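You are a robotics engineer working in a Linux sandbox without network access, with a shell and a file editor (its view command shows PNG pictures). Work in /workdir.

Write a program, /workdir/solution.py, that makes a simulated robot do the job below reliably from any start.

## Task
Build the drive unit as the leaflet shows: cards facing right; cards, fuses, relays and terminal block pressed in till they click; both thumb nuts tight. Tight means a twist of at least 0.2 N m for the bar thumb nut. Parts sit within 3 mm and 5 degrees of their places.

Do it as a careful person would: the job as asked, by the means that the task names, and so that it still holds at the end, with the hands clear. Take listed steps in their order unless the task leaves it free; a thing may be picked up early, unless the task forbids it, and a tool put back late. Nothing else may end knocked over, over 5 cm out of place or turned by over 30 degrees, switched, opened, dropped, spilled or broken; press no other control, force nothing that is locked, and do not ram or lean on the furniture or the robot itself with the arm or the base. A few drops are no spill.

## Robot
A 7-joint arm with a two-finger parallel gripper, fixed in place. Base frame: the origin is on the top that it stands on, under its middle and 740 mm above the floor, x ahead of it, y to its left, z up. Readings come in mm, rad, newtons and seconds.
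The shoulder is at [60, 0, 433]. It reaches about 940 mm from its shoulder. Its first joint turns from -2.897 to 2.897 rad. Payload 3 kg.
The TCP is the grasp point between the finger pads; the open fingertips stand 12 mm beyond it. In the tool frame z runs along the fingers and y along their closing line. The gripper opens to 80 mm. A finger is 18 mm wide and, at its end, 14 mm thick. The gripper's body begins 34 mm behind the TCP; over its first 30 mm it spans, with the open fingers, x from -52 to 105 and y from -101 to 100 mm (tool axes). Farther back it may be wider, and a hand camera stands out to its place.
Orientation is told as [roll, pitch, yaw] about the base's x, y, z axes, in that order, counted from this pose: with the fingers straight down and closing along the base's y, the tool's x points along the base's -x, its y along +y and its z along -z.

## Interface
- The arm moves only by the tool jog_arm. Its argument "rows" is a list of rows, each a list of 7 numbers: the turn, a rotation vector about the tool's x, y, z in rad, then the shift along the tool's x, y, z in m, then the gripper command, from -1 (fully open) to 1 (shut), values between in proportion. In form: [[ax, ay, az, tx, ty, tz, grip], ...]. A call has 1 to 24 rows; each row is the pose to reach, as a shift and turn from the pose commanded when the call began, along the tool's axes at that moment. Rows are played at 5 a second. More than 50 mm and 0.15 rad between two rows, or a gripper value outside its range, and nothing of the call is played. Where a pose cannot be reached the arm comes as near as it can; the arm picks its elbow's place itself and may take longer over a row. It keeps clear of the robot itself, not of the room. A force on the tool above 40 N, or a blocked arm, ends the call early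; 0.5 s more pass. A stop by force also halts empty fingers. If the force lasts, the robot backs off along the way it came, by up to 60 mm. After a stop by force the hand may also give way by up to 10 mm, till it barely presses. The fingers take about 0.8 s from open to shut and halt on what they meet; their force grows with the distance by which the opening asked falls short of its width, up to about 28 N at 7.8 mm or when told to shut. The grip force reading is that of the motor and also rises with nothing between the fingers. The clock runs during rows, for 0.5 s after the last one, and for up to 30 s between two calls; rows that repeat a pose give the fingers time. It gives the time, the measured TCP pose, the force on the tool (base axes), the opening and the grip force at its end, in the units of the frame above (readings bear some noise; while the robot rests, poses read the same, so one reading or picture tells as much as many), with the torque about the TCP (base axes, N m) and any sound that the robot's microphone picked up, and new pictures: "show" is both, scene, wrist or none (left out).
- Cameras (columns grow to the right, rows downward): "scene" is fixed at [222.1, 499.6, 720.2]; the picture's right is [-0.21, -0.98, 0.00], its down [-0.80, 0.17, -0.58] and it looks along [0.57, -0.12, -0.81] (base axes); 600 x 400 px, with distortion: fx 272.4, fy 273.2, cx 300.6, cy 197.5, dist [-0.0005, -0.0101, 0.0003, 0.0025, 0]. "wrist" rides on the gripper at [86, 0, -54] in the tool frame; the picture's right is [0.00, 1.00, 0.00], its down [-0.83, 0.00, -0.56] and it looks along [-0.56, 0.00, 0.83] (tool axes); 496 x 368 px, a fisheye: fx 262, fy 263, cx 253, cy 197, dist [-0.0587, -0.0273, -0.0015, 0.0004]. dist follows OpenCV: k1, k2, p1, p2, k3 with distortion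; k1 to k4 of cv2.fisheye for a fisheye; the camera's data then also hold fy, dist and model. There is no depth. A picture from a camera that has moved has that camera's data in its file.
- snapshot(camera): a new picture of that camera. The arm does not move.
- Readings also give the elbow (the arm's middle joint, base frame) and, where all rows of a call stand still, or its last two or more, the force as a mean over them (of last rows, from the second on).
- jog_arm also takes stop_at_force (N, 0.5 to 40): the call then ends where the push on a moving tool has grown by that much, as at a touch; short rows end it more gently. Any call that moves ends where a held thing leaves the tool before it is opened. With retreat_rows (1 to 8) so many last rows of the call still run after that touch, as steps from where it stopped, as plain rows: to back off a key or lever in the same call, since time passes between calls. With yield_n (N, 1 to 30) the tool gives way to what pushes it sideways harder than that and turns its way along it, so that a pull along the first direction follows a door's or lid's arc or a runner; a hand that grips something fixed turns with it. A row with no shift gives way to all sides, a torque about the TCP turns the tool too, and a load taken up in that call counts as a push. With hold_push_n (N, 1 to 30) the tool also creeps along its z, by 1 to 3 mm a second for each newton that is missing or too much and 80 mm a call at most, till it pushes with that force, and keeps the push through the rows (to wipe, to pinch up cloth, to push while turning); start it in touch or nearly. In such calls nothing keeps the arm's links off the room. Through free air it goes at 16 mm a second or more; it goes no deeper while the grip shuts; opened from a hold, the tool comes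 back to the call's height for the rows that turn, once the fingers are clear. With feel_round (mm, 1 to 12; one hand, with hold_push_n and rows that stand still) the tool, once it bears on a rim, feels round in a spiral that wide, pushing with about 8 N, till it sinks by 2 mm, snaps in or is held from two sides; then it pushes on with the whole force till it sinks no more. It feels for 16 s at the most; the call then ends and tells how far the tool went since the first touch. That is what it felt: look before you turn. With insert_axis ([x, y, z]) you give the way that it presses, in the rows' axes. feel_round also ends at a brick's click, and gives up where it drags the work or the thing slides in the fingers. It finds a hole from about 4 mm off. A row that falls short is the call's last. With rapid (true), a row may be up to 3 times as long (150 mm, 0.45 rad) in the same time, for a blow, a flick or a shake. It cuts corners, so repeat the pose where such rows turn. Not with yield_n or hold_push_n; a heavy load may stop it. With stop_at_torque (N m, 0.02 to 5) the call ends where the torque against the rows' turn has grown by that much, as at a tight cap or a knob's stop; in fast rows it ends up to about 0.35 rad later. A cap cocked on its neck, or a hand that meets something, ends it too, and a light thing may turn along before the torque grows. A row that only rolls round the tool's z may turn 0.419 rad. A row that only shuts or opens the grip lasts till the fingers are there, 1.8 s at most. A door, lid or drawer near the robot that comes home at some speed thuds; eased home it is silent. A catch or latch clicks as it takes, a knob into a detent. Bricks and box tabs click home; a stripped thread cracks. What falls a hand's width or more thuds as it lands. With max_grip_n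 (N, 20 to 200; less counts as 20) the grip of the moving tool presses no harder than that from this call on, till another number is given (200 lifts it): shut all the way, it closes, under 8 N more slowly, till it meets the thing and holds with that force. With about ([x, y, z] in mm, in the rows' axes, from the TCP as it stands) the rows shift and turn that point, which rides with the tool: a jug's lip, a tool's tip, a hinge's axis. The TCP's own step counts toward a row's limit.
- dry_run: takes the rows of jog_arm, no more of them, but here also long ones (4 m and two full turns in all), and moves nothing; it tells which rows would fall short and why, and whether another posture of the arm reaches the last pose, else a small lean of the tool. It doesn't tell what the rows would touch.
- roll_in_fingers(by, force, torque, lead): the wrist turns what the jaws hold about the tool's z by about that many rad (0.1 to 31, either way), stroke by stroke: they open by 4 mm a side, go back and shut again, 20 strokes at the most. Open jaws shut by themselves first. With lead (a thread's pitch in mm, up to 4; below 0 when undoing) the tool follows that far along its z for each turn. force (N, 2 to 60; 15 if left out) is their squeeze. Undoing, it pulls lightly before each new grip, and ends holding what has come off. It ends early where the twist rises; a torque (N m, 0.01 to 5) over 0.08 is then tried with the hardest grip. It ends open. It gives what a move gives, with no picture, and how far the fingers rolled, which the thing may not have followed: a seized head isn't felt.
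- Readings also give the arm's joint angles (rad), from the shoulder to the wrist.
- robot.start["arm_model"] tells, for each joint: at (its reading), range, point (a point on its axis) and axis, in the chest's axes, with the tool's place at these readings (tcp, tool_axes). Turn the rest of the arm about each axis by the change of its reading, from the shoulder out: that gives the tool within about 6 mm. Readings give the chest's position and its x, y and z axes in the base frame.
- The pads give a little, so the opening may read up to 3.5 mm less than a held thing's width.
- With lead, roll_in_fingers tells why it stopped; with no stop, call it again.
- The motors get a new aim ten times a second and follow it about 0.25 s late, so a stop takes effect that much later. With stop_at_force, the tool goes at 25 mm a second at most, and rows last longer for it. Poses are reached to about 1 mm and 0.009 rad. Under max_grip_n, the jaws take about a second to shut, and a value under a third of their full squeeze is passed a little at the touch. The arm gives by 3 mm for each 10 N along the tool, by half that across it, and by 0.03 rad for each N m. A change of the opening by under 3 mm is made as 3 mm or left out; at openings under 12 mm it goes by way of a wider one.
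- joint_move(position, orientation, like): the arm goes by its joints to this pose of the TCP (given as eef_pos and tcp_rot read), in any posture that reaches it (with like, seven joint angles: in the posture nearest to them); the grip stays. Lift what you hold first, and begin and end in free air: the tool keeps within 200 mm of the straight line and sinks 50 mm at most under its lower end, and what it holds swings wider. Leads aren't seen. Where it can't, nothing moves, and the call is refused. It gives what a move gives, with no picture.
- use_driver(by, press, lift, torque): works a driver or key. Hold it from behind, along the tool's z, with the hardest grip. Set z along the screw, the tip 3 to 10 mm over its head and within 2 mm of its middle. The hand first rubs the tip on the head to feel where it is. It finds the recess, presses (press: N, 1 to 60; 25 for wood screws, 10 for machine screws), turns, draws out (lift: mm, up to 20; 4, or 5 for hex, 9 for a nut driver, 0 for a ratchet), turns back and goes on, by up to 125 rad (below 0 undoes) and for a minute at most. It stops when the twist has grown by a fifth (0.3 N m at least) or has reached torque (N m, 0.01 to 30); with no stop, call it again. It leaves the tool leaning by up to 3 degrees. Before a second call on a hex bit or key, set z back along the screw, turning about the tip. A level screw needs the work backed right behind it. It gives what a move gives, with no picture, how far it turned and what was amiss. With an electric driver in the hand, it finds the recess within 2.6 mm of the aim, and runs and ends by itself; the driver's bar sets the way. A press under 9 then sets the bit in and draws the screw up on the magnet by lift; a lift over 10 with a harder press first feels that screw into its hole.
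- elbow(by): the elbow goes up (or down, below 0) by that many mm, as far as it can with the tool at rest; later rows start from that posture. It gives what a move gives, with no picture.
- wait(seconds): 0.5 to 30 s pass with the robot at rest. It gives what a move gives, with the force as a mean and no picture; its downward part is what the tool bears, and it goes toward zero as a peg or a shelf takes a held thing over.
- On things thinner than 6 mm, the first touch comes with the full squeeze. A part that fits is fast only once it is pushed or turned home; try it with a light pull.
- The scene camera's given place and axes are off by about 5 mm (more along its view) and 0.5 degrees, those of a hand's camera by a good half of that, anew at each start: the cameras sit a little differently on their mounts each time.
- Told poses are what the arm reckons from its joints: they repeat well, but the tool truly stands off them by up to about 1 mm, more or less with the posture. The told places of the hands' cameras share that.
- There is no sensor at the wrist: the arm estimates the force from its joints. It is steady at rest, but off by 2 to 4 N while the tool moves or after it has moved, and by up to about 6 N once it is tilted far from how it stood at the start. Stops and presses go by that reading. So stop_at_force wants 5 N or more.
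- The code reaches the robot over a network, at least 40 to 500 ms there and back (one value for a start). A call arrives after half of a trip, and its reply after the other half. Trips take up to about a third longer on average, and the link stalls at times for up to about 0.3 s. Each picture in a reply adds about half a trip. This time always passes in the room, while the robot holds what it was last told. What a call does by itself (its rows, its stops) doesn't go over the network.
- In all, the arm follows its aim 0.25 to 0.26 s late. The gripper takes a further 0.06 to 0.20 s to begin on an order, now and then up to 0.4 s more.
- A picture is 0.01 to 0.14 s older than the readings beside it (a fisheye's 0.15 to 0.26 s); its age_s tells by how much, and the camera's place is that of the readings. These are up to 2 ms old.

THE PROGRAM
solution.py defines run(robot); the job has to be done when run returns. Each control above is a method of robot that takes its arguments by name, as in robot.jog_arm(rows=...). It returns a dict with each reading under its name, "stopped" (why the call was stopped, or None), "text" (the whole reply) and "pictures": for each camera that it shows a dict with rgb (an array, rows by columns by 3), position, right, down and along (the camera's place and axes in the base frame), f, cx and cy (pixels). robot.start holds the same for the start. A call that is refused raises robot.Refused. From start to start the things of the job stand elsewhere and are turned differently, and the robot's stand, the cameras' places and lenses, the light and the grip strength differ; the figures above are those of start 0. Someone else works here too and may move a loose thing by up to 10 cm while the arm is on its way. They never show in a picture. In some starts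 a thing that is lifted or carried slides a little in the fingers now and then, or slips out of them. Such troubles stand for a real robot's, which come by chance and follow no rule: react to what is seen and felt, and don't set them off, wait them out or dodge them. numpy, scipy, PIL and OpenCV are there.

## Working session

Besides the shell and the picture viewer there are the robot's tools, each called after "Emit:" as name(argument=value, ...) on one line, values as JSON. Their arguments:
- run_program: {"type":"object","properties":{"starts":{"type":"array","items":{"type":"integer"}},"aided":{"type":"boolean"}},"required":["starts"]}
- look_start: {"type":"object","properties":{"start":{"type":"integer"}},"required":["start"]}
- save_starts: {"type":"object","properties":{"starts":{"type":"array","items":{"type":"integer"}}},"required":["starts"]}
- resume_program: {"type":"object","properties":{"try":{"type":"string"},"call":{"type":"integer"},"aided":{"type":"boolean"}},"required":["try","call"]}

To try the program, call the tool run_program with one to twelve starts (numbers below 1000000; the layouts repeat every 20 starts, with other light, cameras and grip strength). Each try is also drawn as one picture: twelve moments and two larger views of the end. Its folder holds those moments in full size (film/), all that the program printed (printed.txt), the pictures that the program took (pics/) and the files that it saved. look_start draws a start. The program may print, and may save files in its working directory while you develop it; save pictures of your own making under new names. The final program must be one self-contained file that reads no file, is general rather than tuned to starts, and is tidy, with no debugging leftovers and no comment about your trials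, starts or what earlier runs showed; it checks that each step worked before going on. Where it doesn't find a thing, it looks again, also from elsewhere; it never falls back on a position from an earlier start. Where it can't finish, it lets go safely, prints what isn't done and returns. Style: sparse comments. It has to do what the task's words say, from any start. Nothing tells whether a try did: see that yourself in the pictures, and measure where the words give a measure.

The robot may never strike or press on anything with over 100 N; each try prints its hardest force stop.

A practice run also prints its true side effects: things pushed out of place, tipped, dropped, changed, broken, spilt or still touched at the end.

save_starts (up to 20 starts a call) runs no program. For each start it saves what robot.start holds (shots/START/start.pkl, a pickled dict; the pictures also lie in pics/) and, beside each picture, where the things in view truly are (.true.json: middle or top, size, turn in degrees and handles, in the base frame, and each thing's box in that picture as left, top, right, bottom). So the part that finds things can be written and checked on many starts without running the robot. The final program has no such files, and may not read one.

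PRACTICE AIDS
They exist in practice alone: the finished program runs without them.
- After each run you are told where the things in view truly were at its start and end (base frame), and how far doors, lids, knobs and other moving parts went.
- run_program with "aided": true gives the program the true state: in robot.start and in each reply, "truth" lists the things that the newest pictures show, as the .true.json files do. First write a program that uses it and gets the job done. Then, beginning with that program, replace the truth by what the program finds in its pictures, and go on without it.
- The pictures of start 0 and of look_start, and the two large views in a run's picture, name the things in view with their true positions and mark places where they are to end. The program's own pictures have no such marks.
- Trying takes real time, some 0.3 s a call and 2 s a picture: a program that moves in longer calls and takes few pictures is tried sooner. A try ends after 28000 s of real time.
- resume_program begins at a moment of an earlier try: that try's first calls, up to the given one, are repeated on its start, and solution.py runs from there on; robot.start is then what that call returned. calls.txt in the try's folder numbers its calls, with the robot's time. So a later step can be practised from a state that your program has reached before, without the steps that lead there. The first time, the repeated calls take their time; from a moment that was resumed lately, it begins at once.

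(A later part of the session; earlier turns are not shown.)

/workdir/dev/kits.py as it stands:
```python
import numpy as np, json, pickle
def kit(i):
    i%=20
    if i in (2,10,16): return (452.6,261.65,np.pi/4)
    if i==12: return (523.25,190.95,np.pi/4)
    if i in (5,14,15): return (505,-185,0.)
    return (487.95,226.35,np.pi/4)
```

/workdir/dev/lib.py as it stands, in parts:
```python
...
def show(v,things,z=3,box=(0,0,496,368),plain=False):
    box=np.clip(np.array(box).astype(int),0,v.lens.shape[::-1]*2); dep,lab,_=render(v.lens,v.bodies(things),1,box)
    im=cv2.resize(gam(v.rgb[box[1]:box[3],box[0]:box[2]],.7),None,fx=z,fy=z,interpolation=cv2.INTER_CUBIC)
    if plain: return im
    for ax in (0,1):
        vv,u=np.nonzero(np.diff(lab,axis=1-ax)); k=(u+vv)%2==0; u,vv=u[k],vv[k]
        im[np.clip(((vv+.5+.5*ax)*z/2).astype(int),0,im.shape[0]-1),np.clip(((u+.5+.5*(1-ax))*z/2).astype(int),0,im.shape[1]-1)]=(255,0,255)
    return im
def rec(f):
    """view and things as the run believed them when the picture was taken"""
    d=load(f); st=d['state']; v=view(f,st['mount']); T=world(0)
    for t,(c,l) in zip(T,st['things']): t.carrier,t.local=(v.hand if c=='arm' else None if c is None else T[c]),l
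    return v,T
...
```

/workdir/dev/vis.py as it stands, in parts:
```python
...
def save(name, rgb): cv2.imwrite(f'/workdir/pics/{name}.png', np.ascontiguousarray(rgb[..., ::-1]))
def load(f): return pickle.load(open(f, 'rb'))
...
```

View /workdir/pics/q46.png

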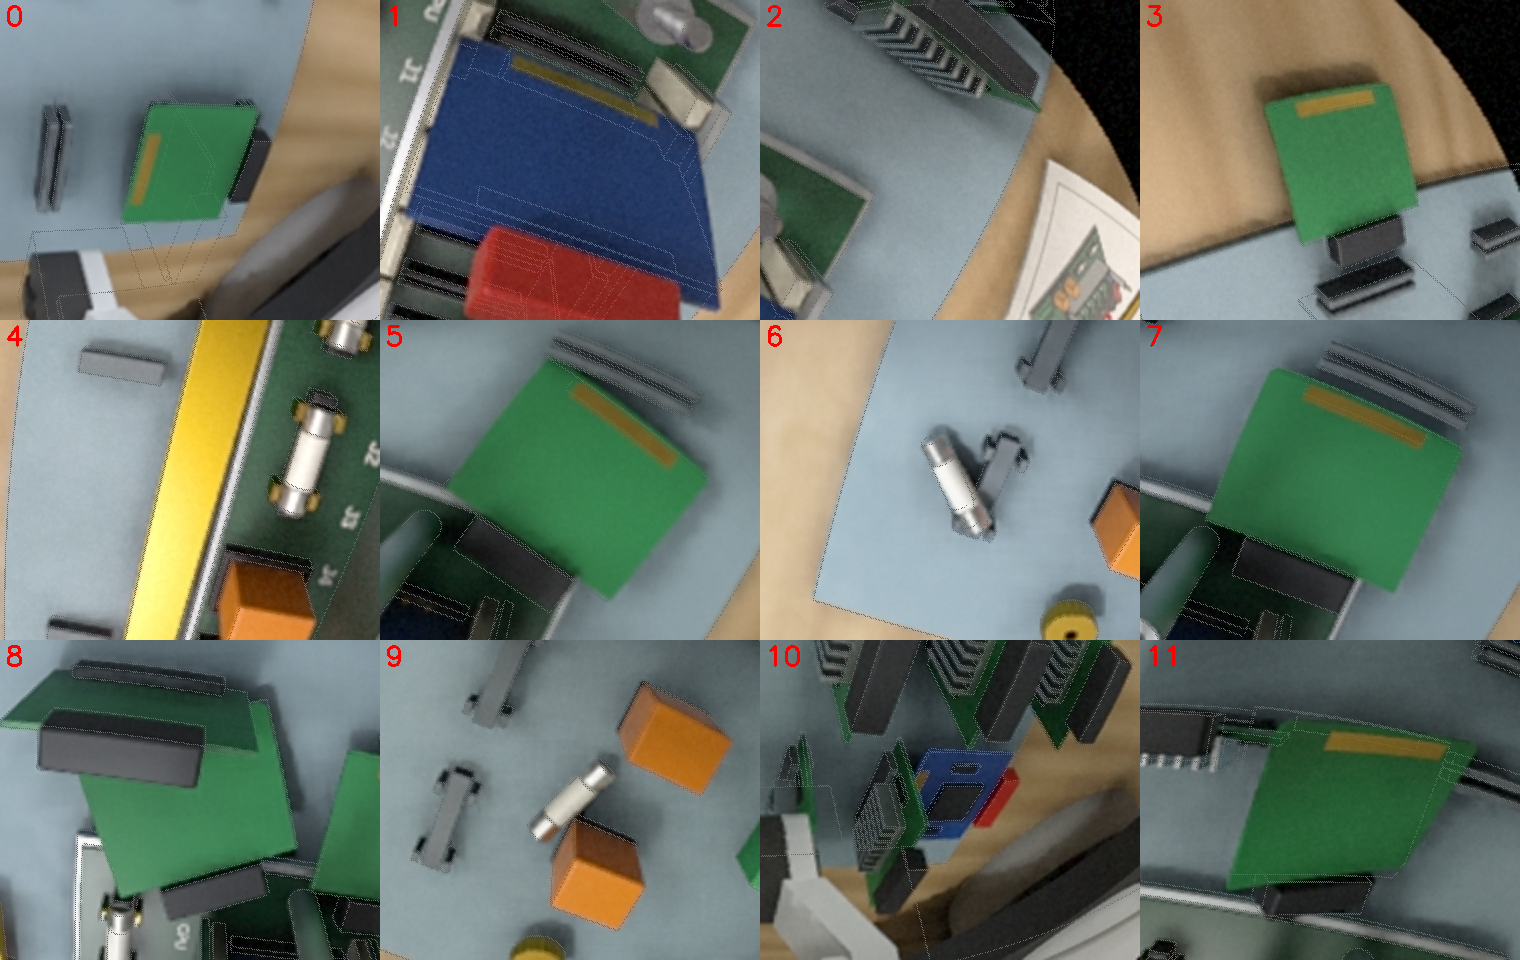

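View /workdir/pics/q46b.png

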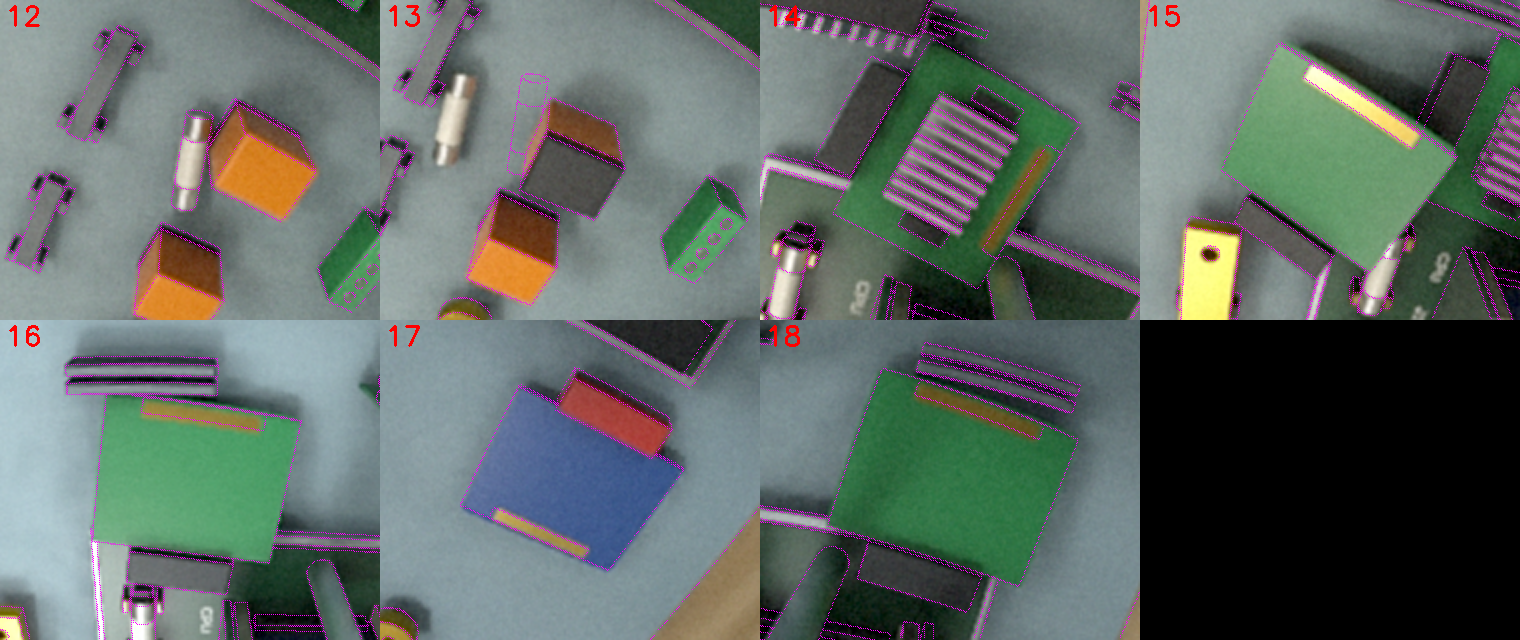

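```bash
cd /workdir; show(){ awk -v a=$2 -v b=$3 '/^[0-9]+ /{n=$1} n>=a&&n<=b' runs/033_start$1/log.txt | grep -vE "grasp None|dry |look.look|look_at.go|truth|colour|fit kit board" | sed -E 's/ q \[[^]]*\]//; s/kit board \[[^]]*\]//; s/ [0-9.]+s$//' | tr -s ' ' | cut -c1-${4:-150}; }; declare -f show > dev/show.sh; show 52 499 530 200; echo; show 41 529 608 | grep -v "insert.lower" | head -60
```

```text
499 906s insert.align 1 seat [-146.5 32. 68.9 4.7 42.9 1. ] F [ 0.4 -0.1 1.6] w 0.0 
DROP 10 axis card at row 0 of 12 far 0
axis card: it slipped out of the fingers
500 907s install.recover 1 seat [-146.5 32. 68.9 4.7 42.9 1. ] F [ 0.5 -0.1 1.8] w 0.0 
501 908s install.recover 1 tcp [-165.5 49.6 162.9] F [0.6 0. 1.8] w 8.0 
502 909s install.recover 1 tcp [-165.6 49.8 169. ] F [ 1.3 -0.1 1.6] w 8.0 
 hunt 1.3448467 [12.83 3.67 92.31 1.87 -2.52 0.01]
 like axis card [-13 -1 1 -27 -19 -1 -3 -49]
 like axis card [-32 -7 8 -2 -39 8 7 4]
 hunted [-0.23 -0.04 0.04 -0.15 -0.29 0.04 0.02 -0.23] [-3.19 -3.21 0.52 -2.85 -2.94 -2.36 -1.98 -2.96] 2 True [ 24.47 -67.74 7.88 -0.92 -1.25 -1.06]
 hunt 0.0 [-263. 196.13 36.82 -1.25 1.14 -1.14]
 hunt 0.0 [-138.66 204.17 36.36 1.43 -0.79 -0.79]
 hunt 0.0 [ 67.06 177.52 37.5 0.8 -1.7 -1.71]
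 hunt 0.0 [-483.58 45.9 72.2 2.07 2.37 0.01]
 hunt 0.0 [-87.93 183.94 2.13 0. 0. -1.11]
axis card: it was not found

529 978s insert.align 1 seat [-155.6 -43.5 85.3 -0.9 26.9 -2.2] F [-2.2 1.2 0.4] w 0.0 
DROP 11 axis card at row 3 of 15 far 46
axis card: it slipped out of the fingers
530 979s install.recover 1 seat [-155.6 -43.5 85.3 -0.9 26.9 -2.2] F [-2.3 1.2 0.4] w 0.0 
531 980s install.recover 1 tcp [-149.7 -25.5 179.2] F [-2.2 1.2 0.5] w 8.0 
532 981s install.recover 1 tcp [-149.7 -25.5 179.2] F [-2.2 1.2 0.5] w 8.0 
 hunt 1.1924351 [-226.21 -53.57 80.01 3.14 0.14 0. ]
 like axis card [ 4 33 32 32 23 18 6 20 23]
 like axis card [ 1 49 48 48 34 35 20 13 40]
 hunted [0.02 0.41 0.4 0.4 0.29 0.26 0.13 0.16 0.31] [-1.51 1.04 1.05 1.05 0.12 -0.09 -1.32 -0.82 0.19] 1 False [-229.94 -46.72 8.19 -0. 0.13 -0. ]
 grasp (array([-0., 0., 15.]), array([-5.3, 0. , 76.6]), 40)
543 1016s fetch.pick 1 tcp [-173.4 -53.3 139.6] F [-1.7 0.1 1.7] w 49.7 
544 1018s pick.go 6 tcp [-224.9 -47. 144.6] F [-1.4 -0.6 -0. ] w 49.7 
 like axis card [68]
546 1024s fetch.pick 4 tcp [-225.9 -46.5 105.8] F [-1.6 0.6 1. ] w 49.7 
 like axis card [61]
548 1030s fetch.pick 3 tcp [-225.7 -46.6 84. ] F [-0.6 0.9 2.3] w 49.7 
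549 1032s fetch.pick 1 tcp [-226.1 -46.5 83.9] F [-0.6 0.7 2.2] w 38.8 
550 1034s fetch.pick 3 seat [-232. -65. 8.2 -5.7 117.5 -3.3] F [-1.4 0.1 0.2] w 38.8 
551 1037s align.go 14 seat [ 0.4 -0.5 93.7 7.3 0.5 -0.5] F [-2.5 1.2 1.5] w 38.8 
552 1039s align.align 4 seat [-0.4 -0.8 56.7 -2.3 2.5 -1.9] F [-1.8 1.1 2.3] w 38.8 
 fit chassis [-0.2 0.1 0.3 1.7 -1.5 -0.3] axis card [ 0.1 -0.1 -0.3 -4. -3.9 -6.9]
 like axis card [29 22 12 11 12 13 12 10 9 9 11 13 10]
554 1043s align.align 1 seat [ 0.4 0.2 47. 1.6 0.1 -1.1] F [-2.1 1.3 2.7] w 38.8 
 fit chassis [-0. 0. -0. -0.2 -0.2 -0. ] axis card [ -3.3 -1.4 0.1 -11.6 44.9 4.2]
 like axis card [20 15 10 10 9 10 9 8 8 8 10 11 8]
556 1047s align.align 1 seat [-1.1 0.1 47.5 -5.7 7.1 -7. ] F [-3.1 1.9 3.7] w 38.8 
557 1048s align.align 1 seat [-0.3 0.2 47.4 -5.7 5.1 0. ] F [-3.6 1.7 5.5] w 38.8 
558 1048s align.align 1 seat [-0.3 0.1 47.4 1.1 -1.9 -3.5] F [-3.2 2.6 5.6] w 38.8 
559 1050s align.align 1 seat [-0.3 0.1 47.4 1.1 -1.9 -3.5] F [-3.1 2.4 5.5] w 38.8 
560 1050s align.align 1 seat [-0.1 0.1 46.6 0.1 2.1 1.7] F [-3.2 2.3 5.3] w 38.8 
 fit chassis [-0.1 0.1 0. 0.2 0.3 0.1] axis card [ -5. -1.2 0.3 -12.1 64.9 2.3]
 like axis card [ 6 10 8 9 5 4 0 1 -2 0 3 0 -6]
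 fit chassis [ 0. 0. 0. 0. -0. -0.] axis card [-1.3 1.3 0.5 4.8 21.4 22.1]
 like axis card [20 29]
562 1056s align.align 1 seat [-0.3 -0.8 45. -3.3 -4.5 3.2] F [-1.2 2. 0.8] w 38.8 
563 1056s align.align 1 seat [ 0.8 0.1 45.8 0.6 -4.6 2.3] F [-1.2 1.8 0.4] w 38.8 
564 1057s align.align 1 seat [ 0.3 -0.2 46.2 0.6 -4.6 2.3] F [-1.3 1.7 -0.1] w 38.8 
 fit chassis [ 0.1 -0.1 -0.2 -0.2 0.2 0.3] axis card [-3.7 0.4 0.9 -3.8 52.9 12.4]
 like axis card [14 11 11 11 11 9 9 8 11 13 13 7 3]
566 1061s align.align 1 seat [ 0.2 -0.3 46.9 -1. 3.6 1.6] F [-2.5 2.3 0.9] w 38.8 
 fit chassis [ 0.1 -0.2 0.1 -0.2 -0.8 -0.3] axis card [-6.1 -0.5 1.4 -9.7 89.1 13. ]
 like axis card [12 6 10 18 12 11 10 11 13 16 11 5 0]
 fit chassis [ 0. 0. 0. 0. -0.3 -0.1] axis card [ -5.2 -0.1 1.6 -12.6 74.3 24.5]
 like axis card [21 7]
568 1068s align.align 1 seat [-0.7 0.7 46.7 -0. 4.9 -2.9] F [-5. 2.8 3.1] w 38.8 
569 1069s align.align 1 seat [-0.7 0.6 46.7 -0. 4.9 -2.9] F [-5. 2.9 3.3] w 38.8 
570 1070s align.align 1 seat [-0.7 0.6 46.7 -0. 4.9 -2.9] F [-4.8 2.8 3.2] w 38.8 
571 1071s align.align 1 seat [-0.2 0.5 46.7 2.9 -2.1 -1.4] F [-4.3 4. 3.8] w 38.8 
572 1072s align.align 1 seat [-0. 0.1 46.9 2.8 -4.1 2.6] F [-4.5 3.7 4.1] w 38.8 
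axis card: it did not go in
580 1080s install.recover 1 seat [ 4. 0.2 42.9 -2.2 -16.1 6.4] F [-0.9 4.1 10.1] w 38.8 
581 1082s install.recover 4 seat [ 0.7 -0.2 71.6 2.8 -6.1 3.6] F [-2.6 1.6 0.1] w 38.8 
582 1083s align.go 3 seat [-1. -0.6 92.9 -4. 4.9 3.8] F [-2.8 1.2 0.1] w 38.8 
583 1085s align.align 4 seat [-1.2 0.3 57.1 0.9 0.9 -2. ] F [-1.1 0.6 2. ] w 38.8 
 fit chassis [ 0. 0.3 -0. -0.2 -0.3 0. ] axis card [ -3.5 0.5 0.6 -3.2 44.2 -26. ]
 like axis card [30 25 21 15 7 2 1 0 2 1 -2 -4 -7]
585 1089s align.align 1 seat [-0.2 0.3 47.3 6.9 -4.5 -3.2] F [-1.3 0.8 1.9] w 38.8 
586 1090s align.align 1 seat [-0.4 -0.2 47.1 -3. -3.6 -3. ] F [-1.6 1. 2.1] w 38.8 
 fit chassis [-0. -0.3 0.2 0.6 0.5 -0. ] axis card [-1.1 0.6 0.2 5.2 6.5 4.8]
```

```bash
cd /workdir/dev; cat > q47.py <<'E'
"""whole views with overlay: run n n n"""
from lib import *
import sys,glob
ims=[]
for a in sys.argv[1:]:
    s,n=a.split(':'); run=glob.glob(f'/workdir/runs/{s.replace("_","_start")}')[0]
    f=[f for f in sorted(glob.glob(run+'/v*.pkl')) if int(f[-8:-4])>=int(n)][0]; v,T=rec(f)
    lost=[fl[0] for fl in load(f)['state']['flags']]; T=T[:2]+[t for t,l in zip(T[2:],lost) if not l]
    im=cv2.resize(show(v,T,2),(760,564),interpolation=cv2.INTER_AREA); cv2.putText(im,f'{s}:{f[-8:-4]}',(5,25),0,.7,(255,0,0),2); ims.append(im)
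ims+=[ims[0]*0]*(len(ims)%2)
save('q47',np.vstack([np.hstack(ims[r:r+2]) for r in range(0,len(ims),2)]))
E
export OMP_NUM_THREADS=1 OPENBLAS_NUM_THREADS=1; python3 q47.py 033_52:503 033_52:515 033_41:541 033_41:555
```

```text
(no output)
```

View /workdir/pics/q47.png

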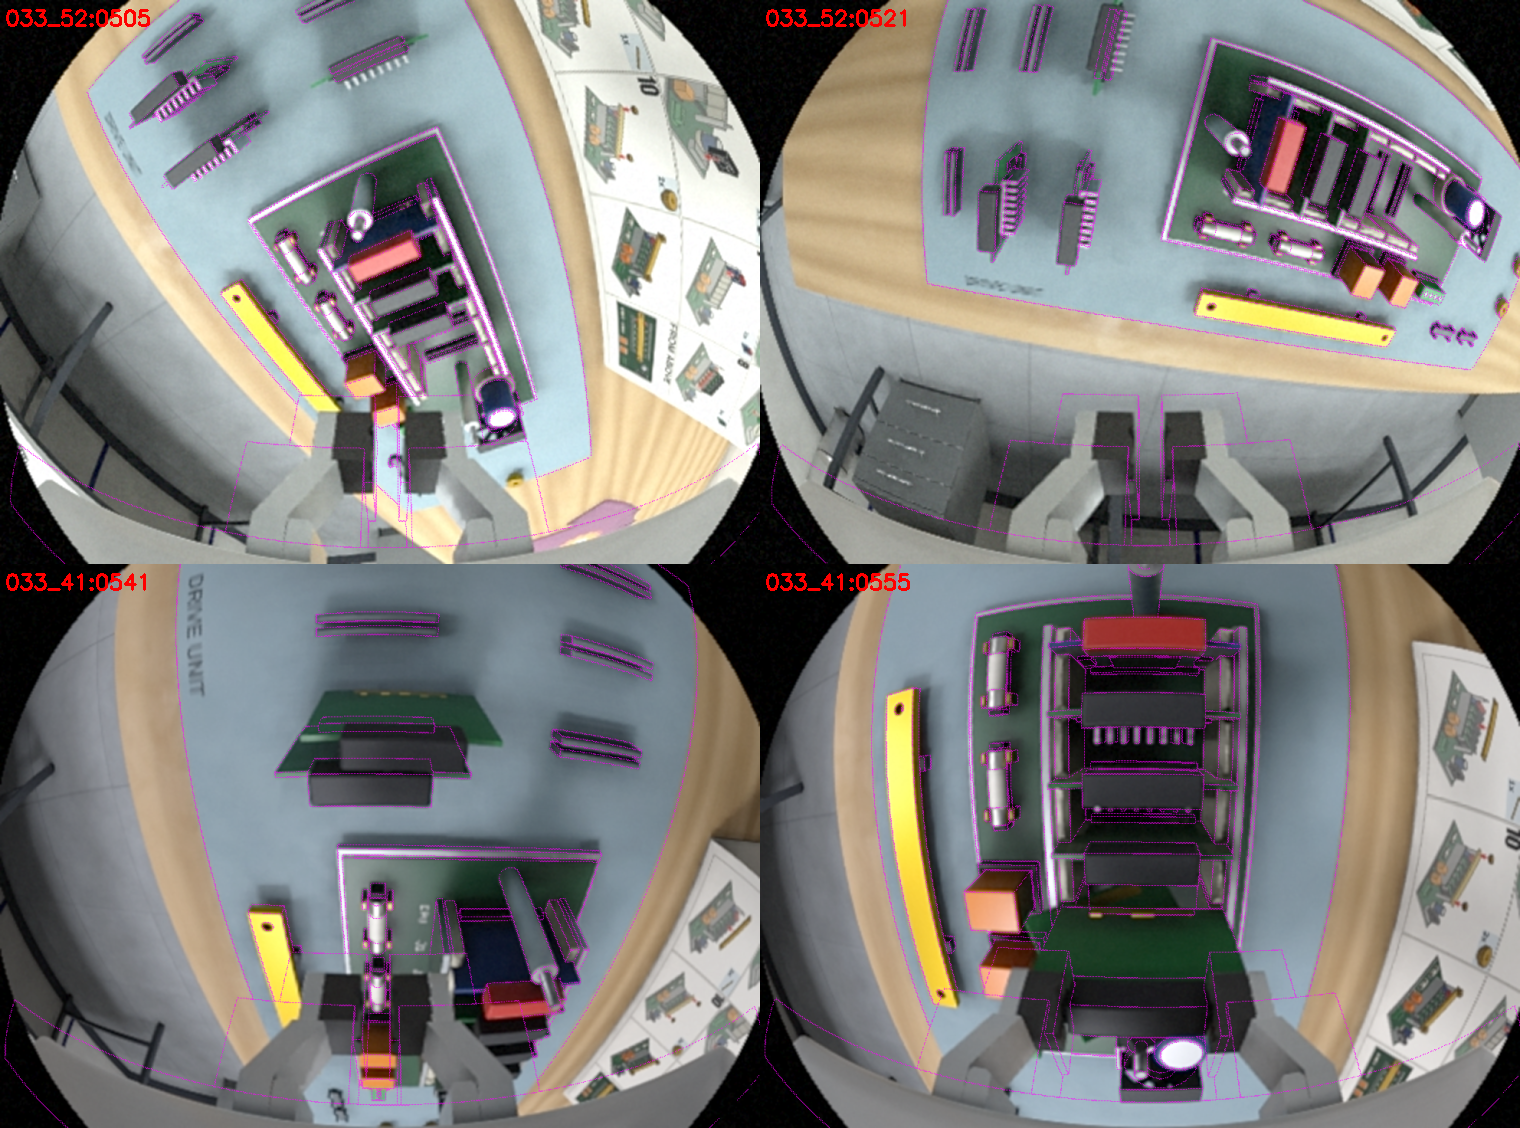

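```bash
cd /workdir; source dev/show.sh; f(){ grep -vE "\.lower|install.recover|fetch.pick|align.align|like axis card \[[-0-9 ]{24,}|like processor card \[[-0-9 ]{24,}| hunt "; }; show 55 414 482 170 | f; echo; show 50 374 477 170| f; 
```

```text
414 936s insert.align 1 seat [-125.2 25.2 73.5 1. 33.1 -7.2] F [-4.3 0.8 -0.9] w 0.0 
DROP 7 processor card at row 2 of 13 far 21
processor card: it slipped out of the fingers
 like processor card [18 5 21]
 like processor card [15 12 32]
 hunted [0.16 0.09 0.27] [-0.71 -0.26 -0.66] 2 True [-261.26 87.99 80.84 -0.69 -2.86 0.3 ]
 like processor card [ 5 17 37 23 27 20 20 23]
 like processor card [ 0 46 30 25 30 33 14 0]
 hunted [0.02 0.32 0.33 0.24 0.28 0.27 0.17 0.11] [-0.34 0.56 0.89 0.16 0.06 -0.58 -0.01 0.24] 2 False [-280.59 52.69 7.96 0.19 -0.01 3.13]
 grasp (array([180., 0., 22.]), array([ 4.4, -0. , 77.2]), 40)
438 1015s pick.go 20 tcp [-276.5 52.8 143.4] F [-2.1 1.6 -2.6] w 49.7 
 like processor card [63]
 like processor card [56]
445 1041s align.go 24 seat [ 152.7 68.5 69.1 262.9 275.6 -1090.4] F [-2.4 1. -3. ] w 39.1 
446 1044s align.go 13 seat [339. 41.6 53.9 1.1 1.3 -4.1] F [ 0.7 -1.5 -2.9] w 39.1 
465 1070s set_down.let_go 1 seat [340.3 41.1 -8.9 -1.2 -7.4 -4.2] F [-1.3 -0.7 -3.5] w 46.1 
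466 1072s set_down.let_go 3 tcp [239.6 59.8 107.7] F [-0.2 -1.3 -3.5] w 46.1 
 grasp (array([-0., 0., 0.]), array([-0., 0., 75.]), 40)
469 1081s pick.go 24 tcp [234.6 59.5 136. ] F [-1.6 0.4 -2.8] w 50.1 
470 1083s pick.go 8 tcp [233.7 59.7 145.2] F [-0.1 -0.7 -1.4] w 50.1 
 fit processor card [-2.8 -3.5 -0. -2.7 -0.9 -7.9]
 fit processor card [-1.7 -0.9 -0. 24.9 18.5 71.6] chassis [-0.6 -0. 1.7 -1.3 0.9 -1.3]
 like processor card [46]
processor card: it is not where it was
 like processor card [12 69 23 16 15 70 70 32]
 like processor card [19 72 40 21 27 72 72 53]
 hunted [0.15 0.71 0.31 0.18 0.21 0.71 0.71 0.43] [-0.14 1.37 0.31 0.15 0.3 1.37 0.91 0.27] 5 False [234.36 59.1 10.71 -2.14 -0.02 2.29]
processor card: there is no way to take it

374 738s align.go 15 seat [-195.5 -54.4 73.7 -3. 30.6 -2.5] F [-2.8 -0.8 2.3] w 0.0 stopped in row 6: the held thing left the tool; the commanded pose is now the measured
axis card: it slipped out of the fingers
 like axis card [22 22 22 21 25 15 23 28]
 like axis card [26 26 26 20 15 10 14 15]
 hunted [0.24 0.24 0.24 0.21 0.2 0.13 0.18 0.22] [ 0.73 0.75 0.75 -0.66 -0.23 -1.91 -2.06 -0.44] 0 False [-275.4 -47.49 7.85 0.01 0.04 -0.01]
 grasp (array([-0., 0., 30.]), array([-3.3, 0. , 77.8]), 40)
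389 782s pick.go 9 tcp [-274.8 -46.5 143. ] F [-2.6 -0.1 2.7] w 49.9 
 like axis card [55]
 like axis card [50]
396 804s align.go 14 seat [ 0.9 -0.4 93.2 -7.7 0.6 -3.8] F [-1.4 -0. 1. ] w 39.0 
 fit chassis [ 0.4 1.3 -0.7 4.5 1.6 -0.2] axis card [ 0.4 0.5 -0.4 -5. -11.1 -6.2]
 fit chassis [-0. 0. -0. 0.2 0.1 -0. ] axis card [ 0.5 0. 0.1 -4.6 -7.3 -6.5]
 like axis card [45 45]
 fit chassis [-0.1 -0. 0. 0.3 -0.1 0.3] axis card [ 0.4 0. -0.6 0.1 -9.7 1.9]
423 837s insert.let_go 1 seat [ 0.7 -0.3 -0.4 2.9 -3.8 -1. ] F [-2.3 2.7 2.4] w 46.0 
424 839s insert.let_go 3 tcp [-54.1 18.3 120.5] F [-2.3 0.4 -0.5] w 46.0 
425 841s withdraw.go 7 tcp [ 1. -19.8 190.2] F [-2.2 -1.8 0.2] w 46.0 
=== part 10 axis card call 425 real 1076s cpu
 grasp (array([-0., 0., 22.]), array([ 2.1, 0. , 74.6]), 40)
428 847s pick.go 12 tcp [-207.1 57.2 142.9] F [0.4 0.1 1.4] w 50.2 
 fit axis card [-0.3 0.6 -0. 4.3 6.3 5.5]
 fit axis card [-0.2 0.2 -0. -1.2 -3.3 4.3] chassis [ 0.7 -0.8 1. -3. -7. -0.2]
 like axis card [65]
 fit axis card [-0.9 0.2 -0. 6.1 12.7 2.9]
 fit axis card [-0.1 0.2 -0. 2.9 7. 0.4] chassis [-0.4 -0.4 0.8 2.1 1.7 -3.3]
 like axis card [68]
437 865s align.go 12 seat [-0.1 -1.2 93.1 0.9 -1.1 -1.7] F [-4.5 -0.6 1. ] w 39.3 
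 fit chassis [-0.5 0.7 -1.3 0.3 7.7 3.5] axis card [ 0.5 0.4 0.3 -0.8 -8.5 -9.5]
 fit chassis [-0.1 0.1 -0. 0.2 0.7 0.4] axis card [ 0.5 0.3 0.1 -0.1 -8.9 -7.1]
460 893s insert.let_go 1 seat [ 0.1 -0.1 -0.1 -0.6 -1.3 -0.4] F [-1.2 1.5 3.1] w 46.3 
461 895s insert.let_go 3 tcp [-22.2 17.6 116.4] F [-1.4 1.1 2.2] w 46.3 
462 897s withdraw.go 6 tcp [ -0.1 -21.3 190.4] F [-3.3 -0.5 -0.1] w 46.3 
=== part 11 axis card call 462 real 1140s cpu
 grasp (array([-0., 0., 10.]), array([ 1. , 0. , 74.9]), 40)
465 903s pick.go 14 tcp [-258.7 -57.1 142.7] F [-1.1 0.6 3. ] w 50.2 
 fit axis card [ 0.3 0.4 0. 3.2 -9.4 9.5]
 fit axis card [ 0.1 0.9 -0. -6.6 -40.5 18.7] chassis [ 0.2 -0.8 -0.1 -2.6 -1.5 -1.1]
 like axis card [-12]
axis card: it is not where it was
 like axis card [ 8 61 11 12 30 20 61 9]
 like axis card [ 8 58 10 11 29 22 57 29]
 hunted [0.08 0.6 0.11 0.11 0.29 0.21 0.59 0.19] [-0.05 1.45 0.14 0.31 0.45 0.79 1.45 0.23] 1 False [-160.12 16.16 21.11 1.05 -1.41 1.16]
axis card: there is no way to take it
```

```bash
cd /workdir/dev; wc -l core.py model.py eyes.py arm.py plan.py job.py; cat plan.py
```

```text
  320 core.py
  164 model.py
  274 eyes.py
  170 arm.py
  123 plan.py
  542 job.py
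 1593 total


# ---------------------------------------------------------------- room for the hand

TIGHT = 4


class Relief:
    """The heights of things seen from above, in cells of 1 mm along the kit board's axes."""
    GAPS = (1, 2, 4, 7, 12)

    def __init__(self, board, things):
        self.to_cells = at(560, 380) @ inv(board.pose)
        self.heights = np.zeros((800, 1120), np.float32)
        shapes = [apply(self.to_cells @ thing.pose, solid.hull) for thing in things for solid in thing.solids]
        for points in sorted(shapes, key=lambda points: points[:, 2].max()):
            outline = cv2.convexHull(np.rint(points[:, :2] * 8).astype(np.int32))
            cv2.fillConvexPoly(self.heights, outline, float(points[:, 2].max()), shift=3)

    def widened(self):
        return [cv2.dilate(self.heights, np.ones((2 * gap - 1,) * 2)) for gap in self.GAPS]

    def cells(self, points):
        x, y, z = np.moveaxis(apply(self.to_cells, points), -1, 0)
        return (np.clip(y + .5, 0, 799).astype(int), np.clip(x + .5, 0, 1119).astype(int)), z

    def room(self, tool, opening):
        """The gap that the hand keeps when it comes down to this pose; negative if it hits something."""
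        points = hand_points(round(opening))
        cells, z = self.cells(apply(tool, points))
        tips = points[:, 2] > -6
        if (z <= self.widened[0][cells] + 1 + tips / 2).any():
            return -1
        return next(gap for gap, heights in zip(self.GAPS[::-1], self.widened[::-1]) if (tips | (z > heights[cells] + gap)).all())

    def opening(self, tool, width, play):
        """The width with as much of that play as there is room for."""
        return width + next((play for play in range(play, TIGHT, -1) if self.room(tool, width + play) > 0), TIGHT)

    def clearings(self, radius):
        """Points on the board, in its frame, with that much bare floor round them."""
        free = cv2.distanceTransform(np.uint8(abs(self.heights - FLOOR) < 3), cv2.DIST_L2, 3)
        points = np.mgrid[-325:340:20, -140:130:20, 0:1].reshape(3, -1).T
        return points[free[points[:, 1] + 380, points[:, 0] + 560] > radius]

    def settle(self, poses, hull):
        """Raises or lowers the poses till the hull's lowest points rest on what is under them."""
        cells, z = self.cells(hull @ poses[:, :3, :3].transpose(0, 2, 1) + poses[:, None, :3, 3])
        feet = z < z.min(1, keepdims=True) + 5
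        ground = np.sort(np.where(feet, self.heights[cells], np.inf), 1)[np.arange(len(z)), feet.sum(1) // 2]
        poses[:, 2, 3] += ground - z.min(1)
        return poses

    def route(self, start, goal, points):
        """Tool poses that take the points up, over whatever stands or may have been put between, and down."""
        way = between(start, goal, 24, .12)
        heights = []
        for pose in way:
            cells, z = self.cells(apply(pose, points))
            heights.append(pose[2, 3] + max((np.maximum(self.widened[-1][cells], 58) + 12 - z).max(), 0))
        count = np.arange(len(way))
        heights = (heights - 18 * abs(count - count[:, None])).max(1)
        heights = np.minimum(np.maximum.accumulate(heights), np.maximum.accumulate(heights[::-1])[::-1])
        return [raised(pose, height - pose[2, 3]) for pose, height in zip(way, heights)] + [goal]


def shell(x, y, z):
    """Points all over a box that may taper: x and y hold its bounds at the two ends in z."""
    sizes = [np.ptp(x), np.ptp(y), np.ptp(z)]
    unit = np.stack(np.meshgrid(*(np.linspace(0, 1, int(size / 4) + 2) for size in sizes)), -1).reshape(-1, 3)
    a, b, c = unit[((unit == 0) | (unit == 1)).any(1)].T

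    def blend(ends, share):
        return ends[0] + (ends[1] - ends[0]) * share

    return np.c_[blend([blend(end, a) for end in x], c), blend([blend(end, b) for end in y], c), blend(z, c)]


@functools.lru_cache(None)
def hand_points(opening):
    half = opening / 2
    finger = np.vstack([shell([(-9, 9), (-10.5, 10.5)], [(half, half + 14), (half, half + 27)], (12, -20)),
                        shell([(-10.5, 10.5)] * 2, [(half, half + 27)] * 2, (-20, -34))])
    return np.vstack([finger, finger * (1, -1, 1),
                      shell([(-16, 16), (-19, 19)], [(-96, 96), (-101, 101)], (-34, -39)),
                      shell([(-19, 19), (-24, 24)], [(-101, 101)] * 2, (-39, -62)),
                      shell([(-24, 24), (-32, 32)], [(-101, 101)] * 2, (-62, -100)),
                      shell([(-52, -24)] * 2, [(-17, 17)] * 2, (-44, -80)),
                      shell([(72, 105)] * 2, [(-24, 24)] * 2, (-47, -80)),
                      shell([(24, 72)] * 2, [(-14, 14)] * 2, (-66, -80)),
                      shell([(-45, 45)] * 2, [(-45, 45)] * 2, (-100, -200))])


@dataclass(eq=False)
class Grasp:
    pose: np.ndarray
    width: float


@functools.lru_cache(None)
def grasps(kind):
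    """Ways to hold a part, as tool poses in its frame, and how awkward each is."""
    holds = [(at(z=kind.grip, yaw=np.radians(yaw)), width, rank * (len(kind.jaws) == 2))
             for rank, (yaw, width) in enumerate(kind.jaws)]
    if kind.rest == 'floor':  # by foot and top, for one that has fallen over
        height = round(max(solid.hi[2] for solid in kind.solids))
        holds += [(frame((0, 0, height / 2), (side * np.pi / 2, 0, 0)), height, 0) for side in SIDES]
    pitches = [side * pitch for pitch in (5, 10, 15, 22, 30, 36, 41, 46, 55, 65, 78, 90, 105, 134) for side in SIDES] + [0]
    shorts = (0, 1.5, 3, 6)[:3 + (kind.bite > 7)]
    asides = (0,) if kind.round_about == 2 else (0, 7, -7)
    found = {}
    for (hold, width, rank), back, pitch, roll in itertools.product(holds, (0, 180), pitches, kind.rolls):
        turn = Rotation.from_euler('ZXY', (back, roll, pitch), degrees=True).as_rotvec()
        for short, aside in itertools.product(shorts, asides):
            pose = hold @ frame(turn=turn) @ DOWN @ at(x=aside, z=kind.bite - short - 12)
            points = apply(pose, hand_points(width + 6))
            underfoot = apply(pose, hand_points(width))[:, 2].min() < .8
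            points = points[abs(points).max(1) < 110]
            if not any(((points > solid.lo - 2) & (points < solid.hi + 2)).all(1).any()
                       for solid in kind.solids if solid.axis is None):
                found[Grasp(pose, width)] = (abs(pitch) + abs(roll)) / 12 + short + 1.5 * abs(aside) + rank + 8 * underfoot
    return found
```

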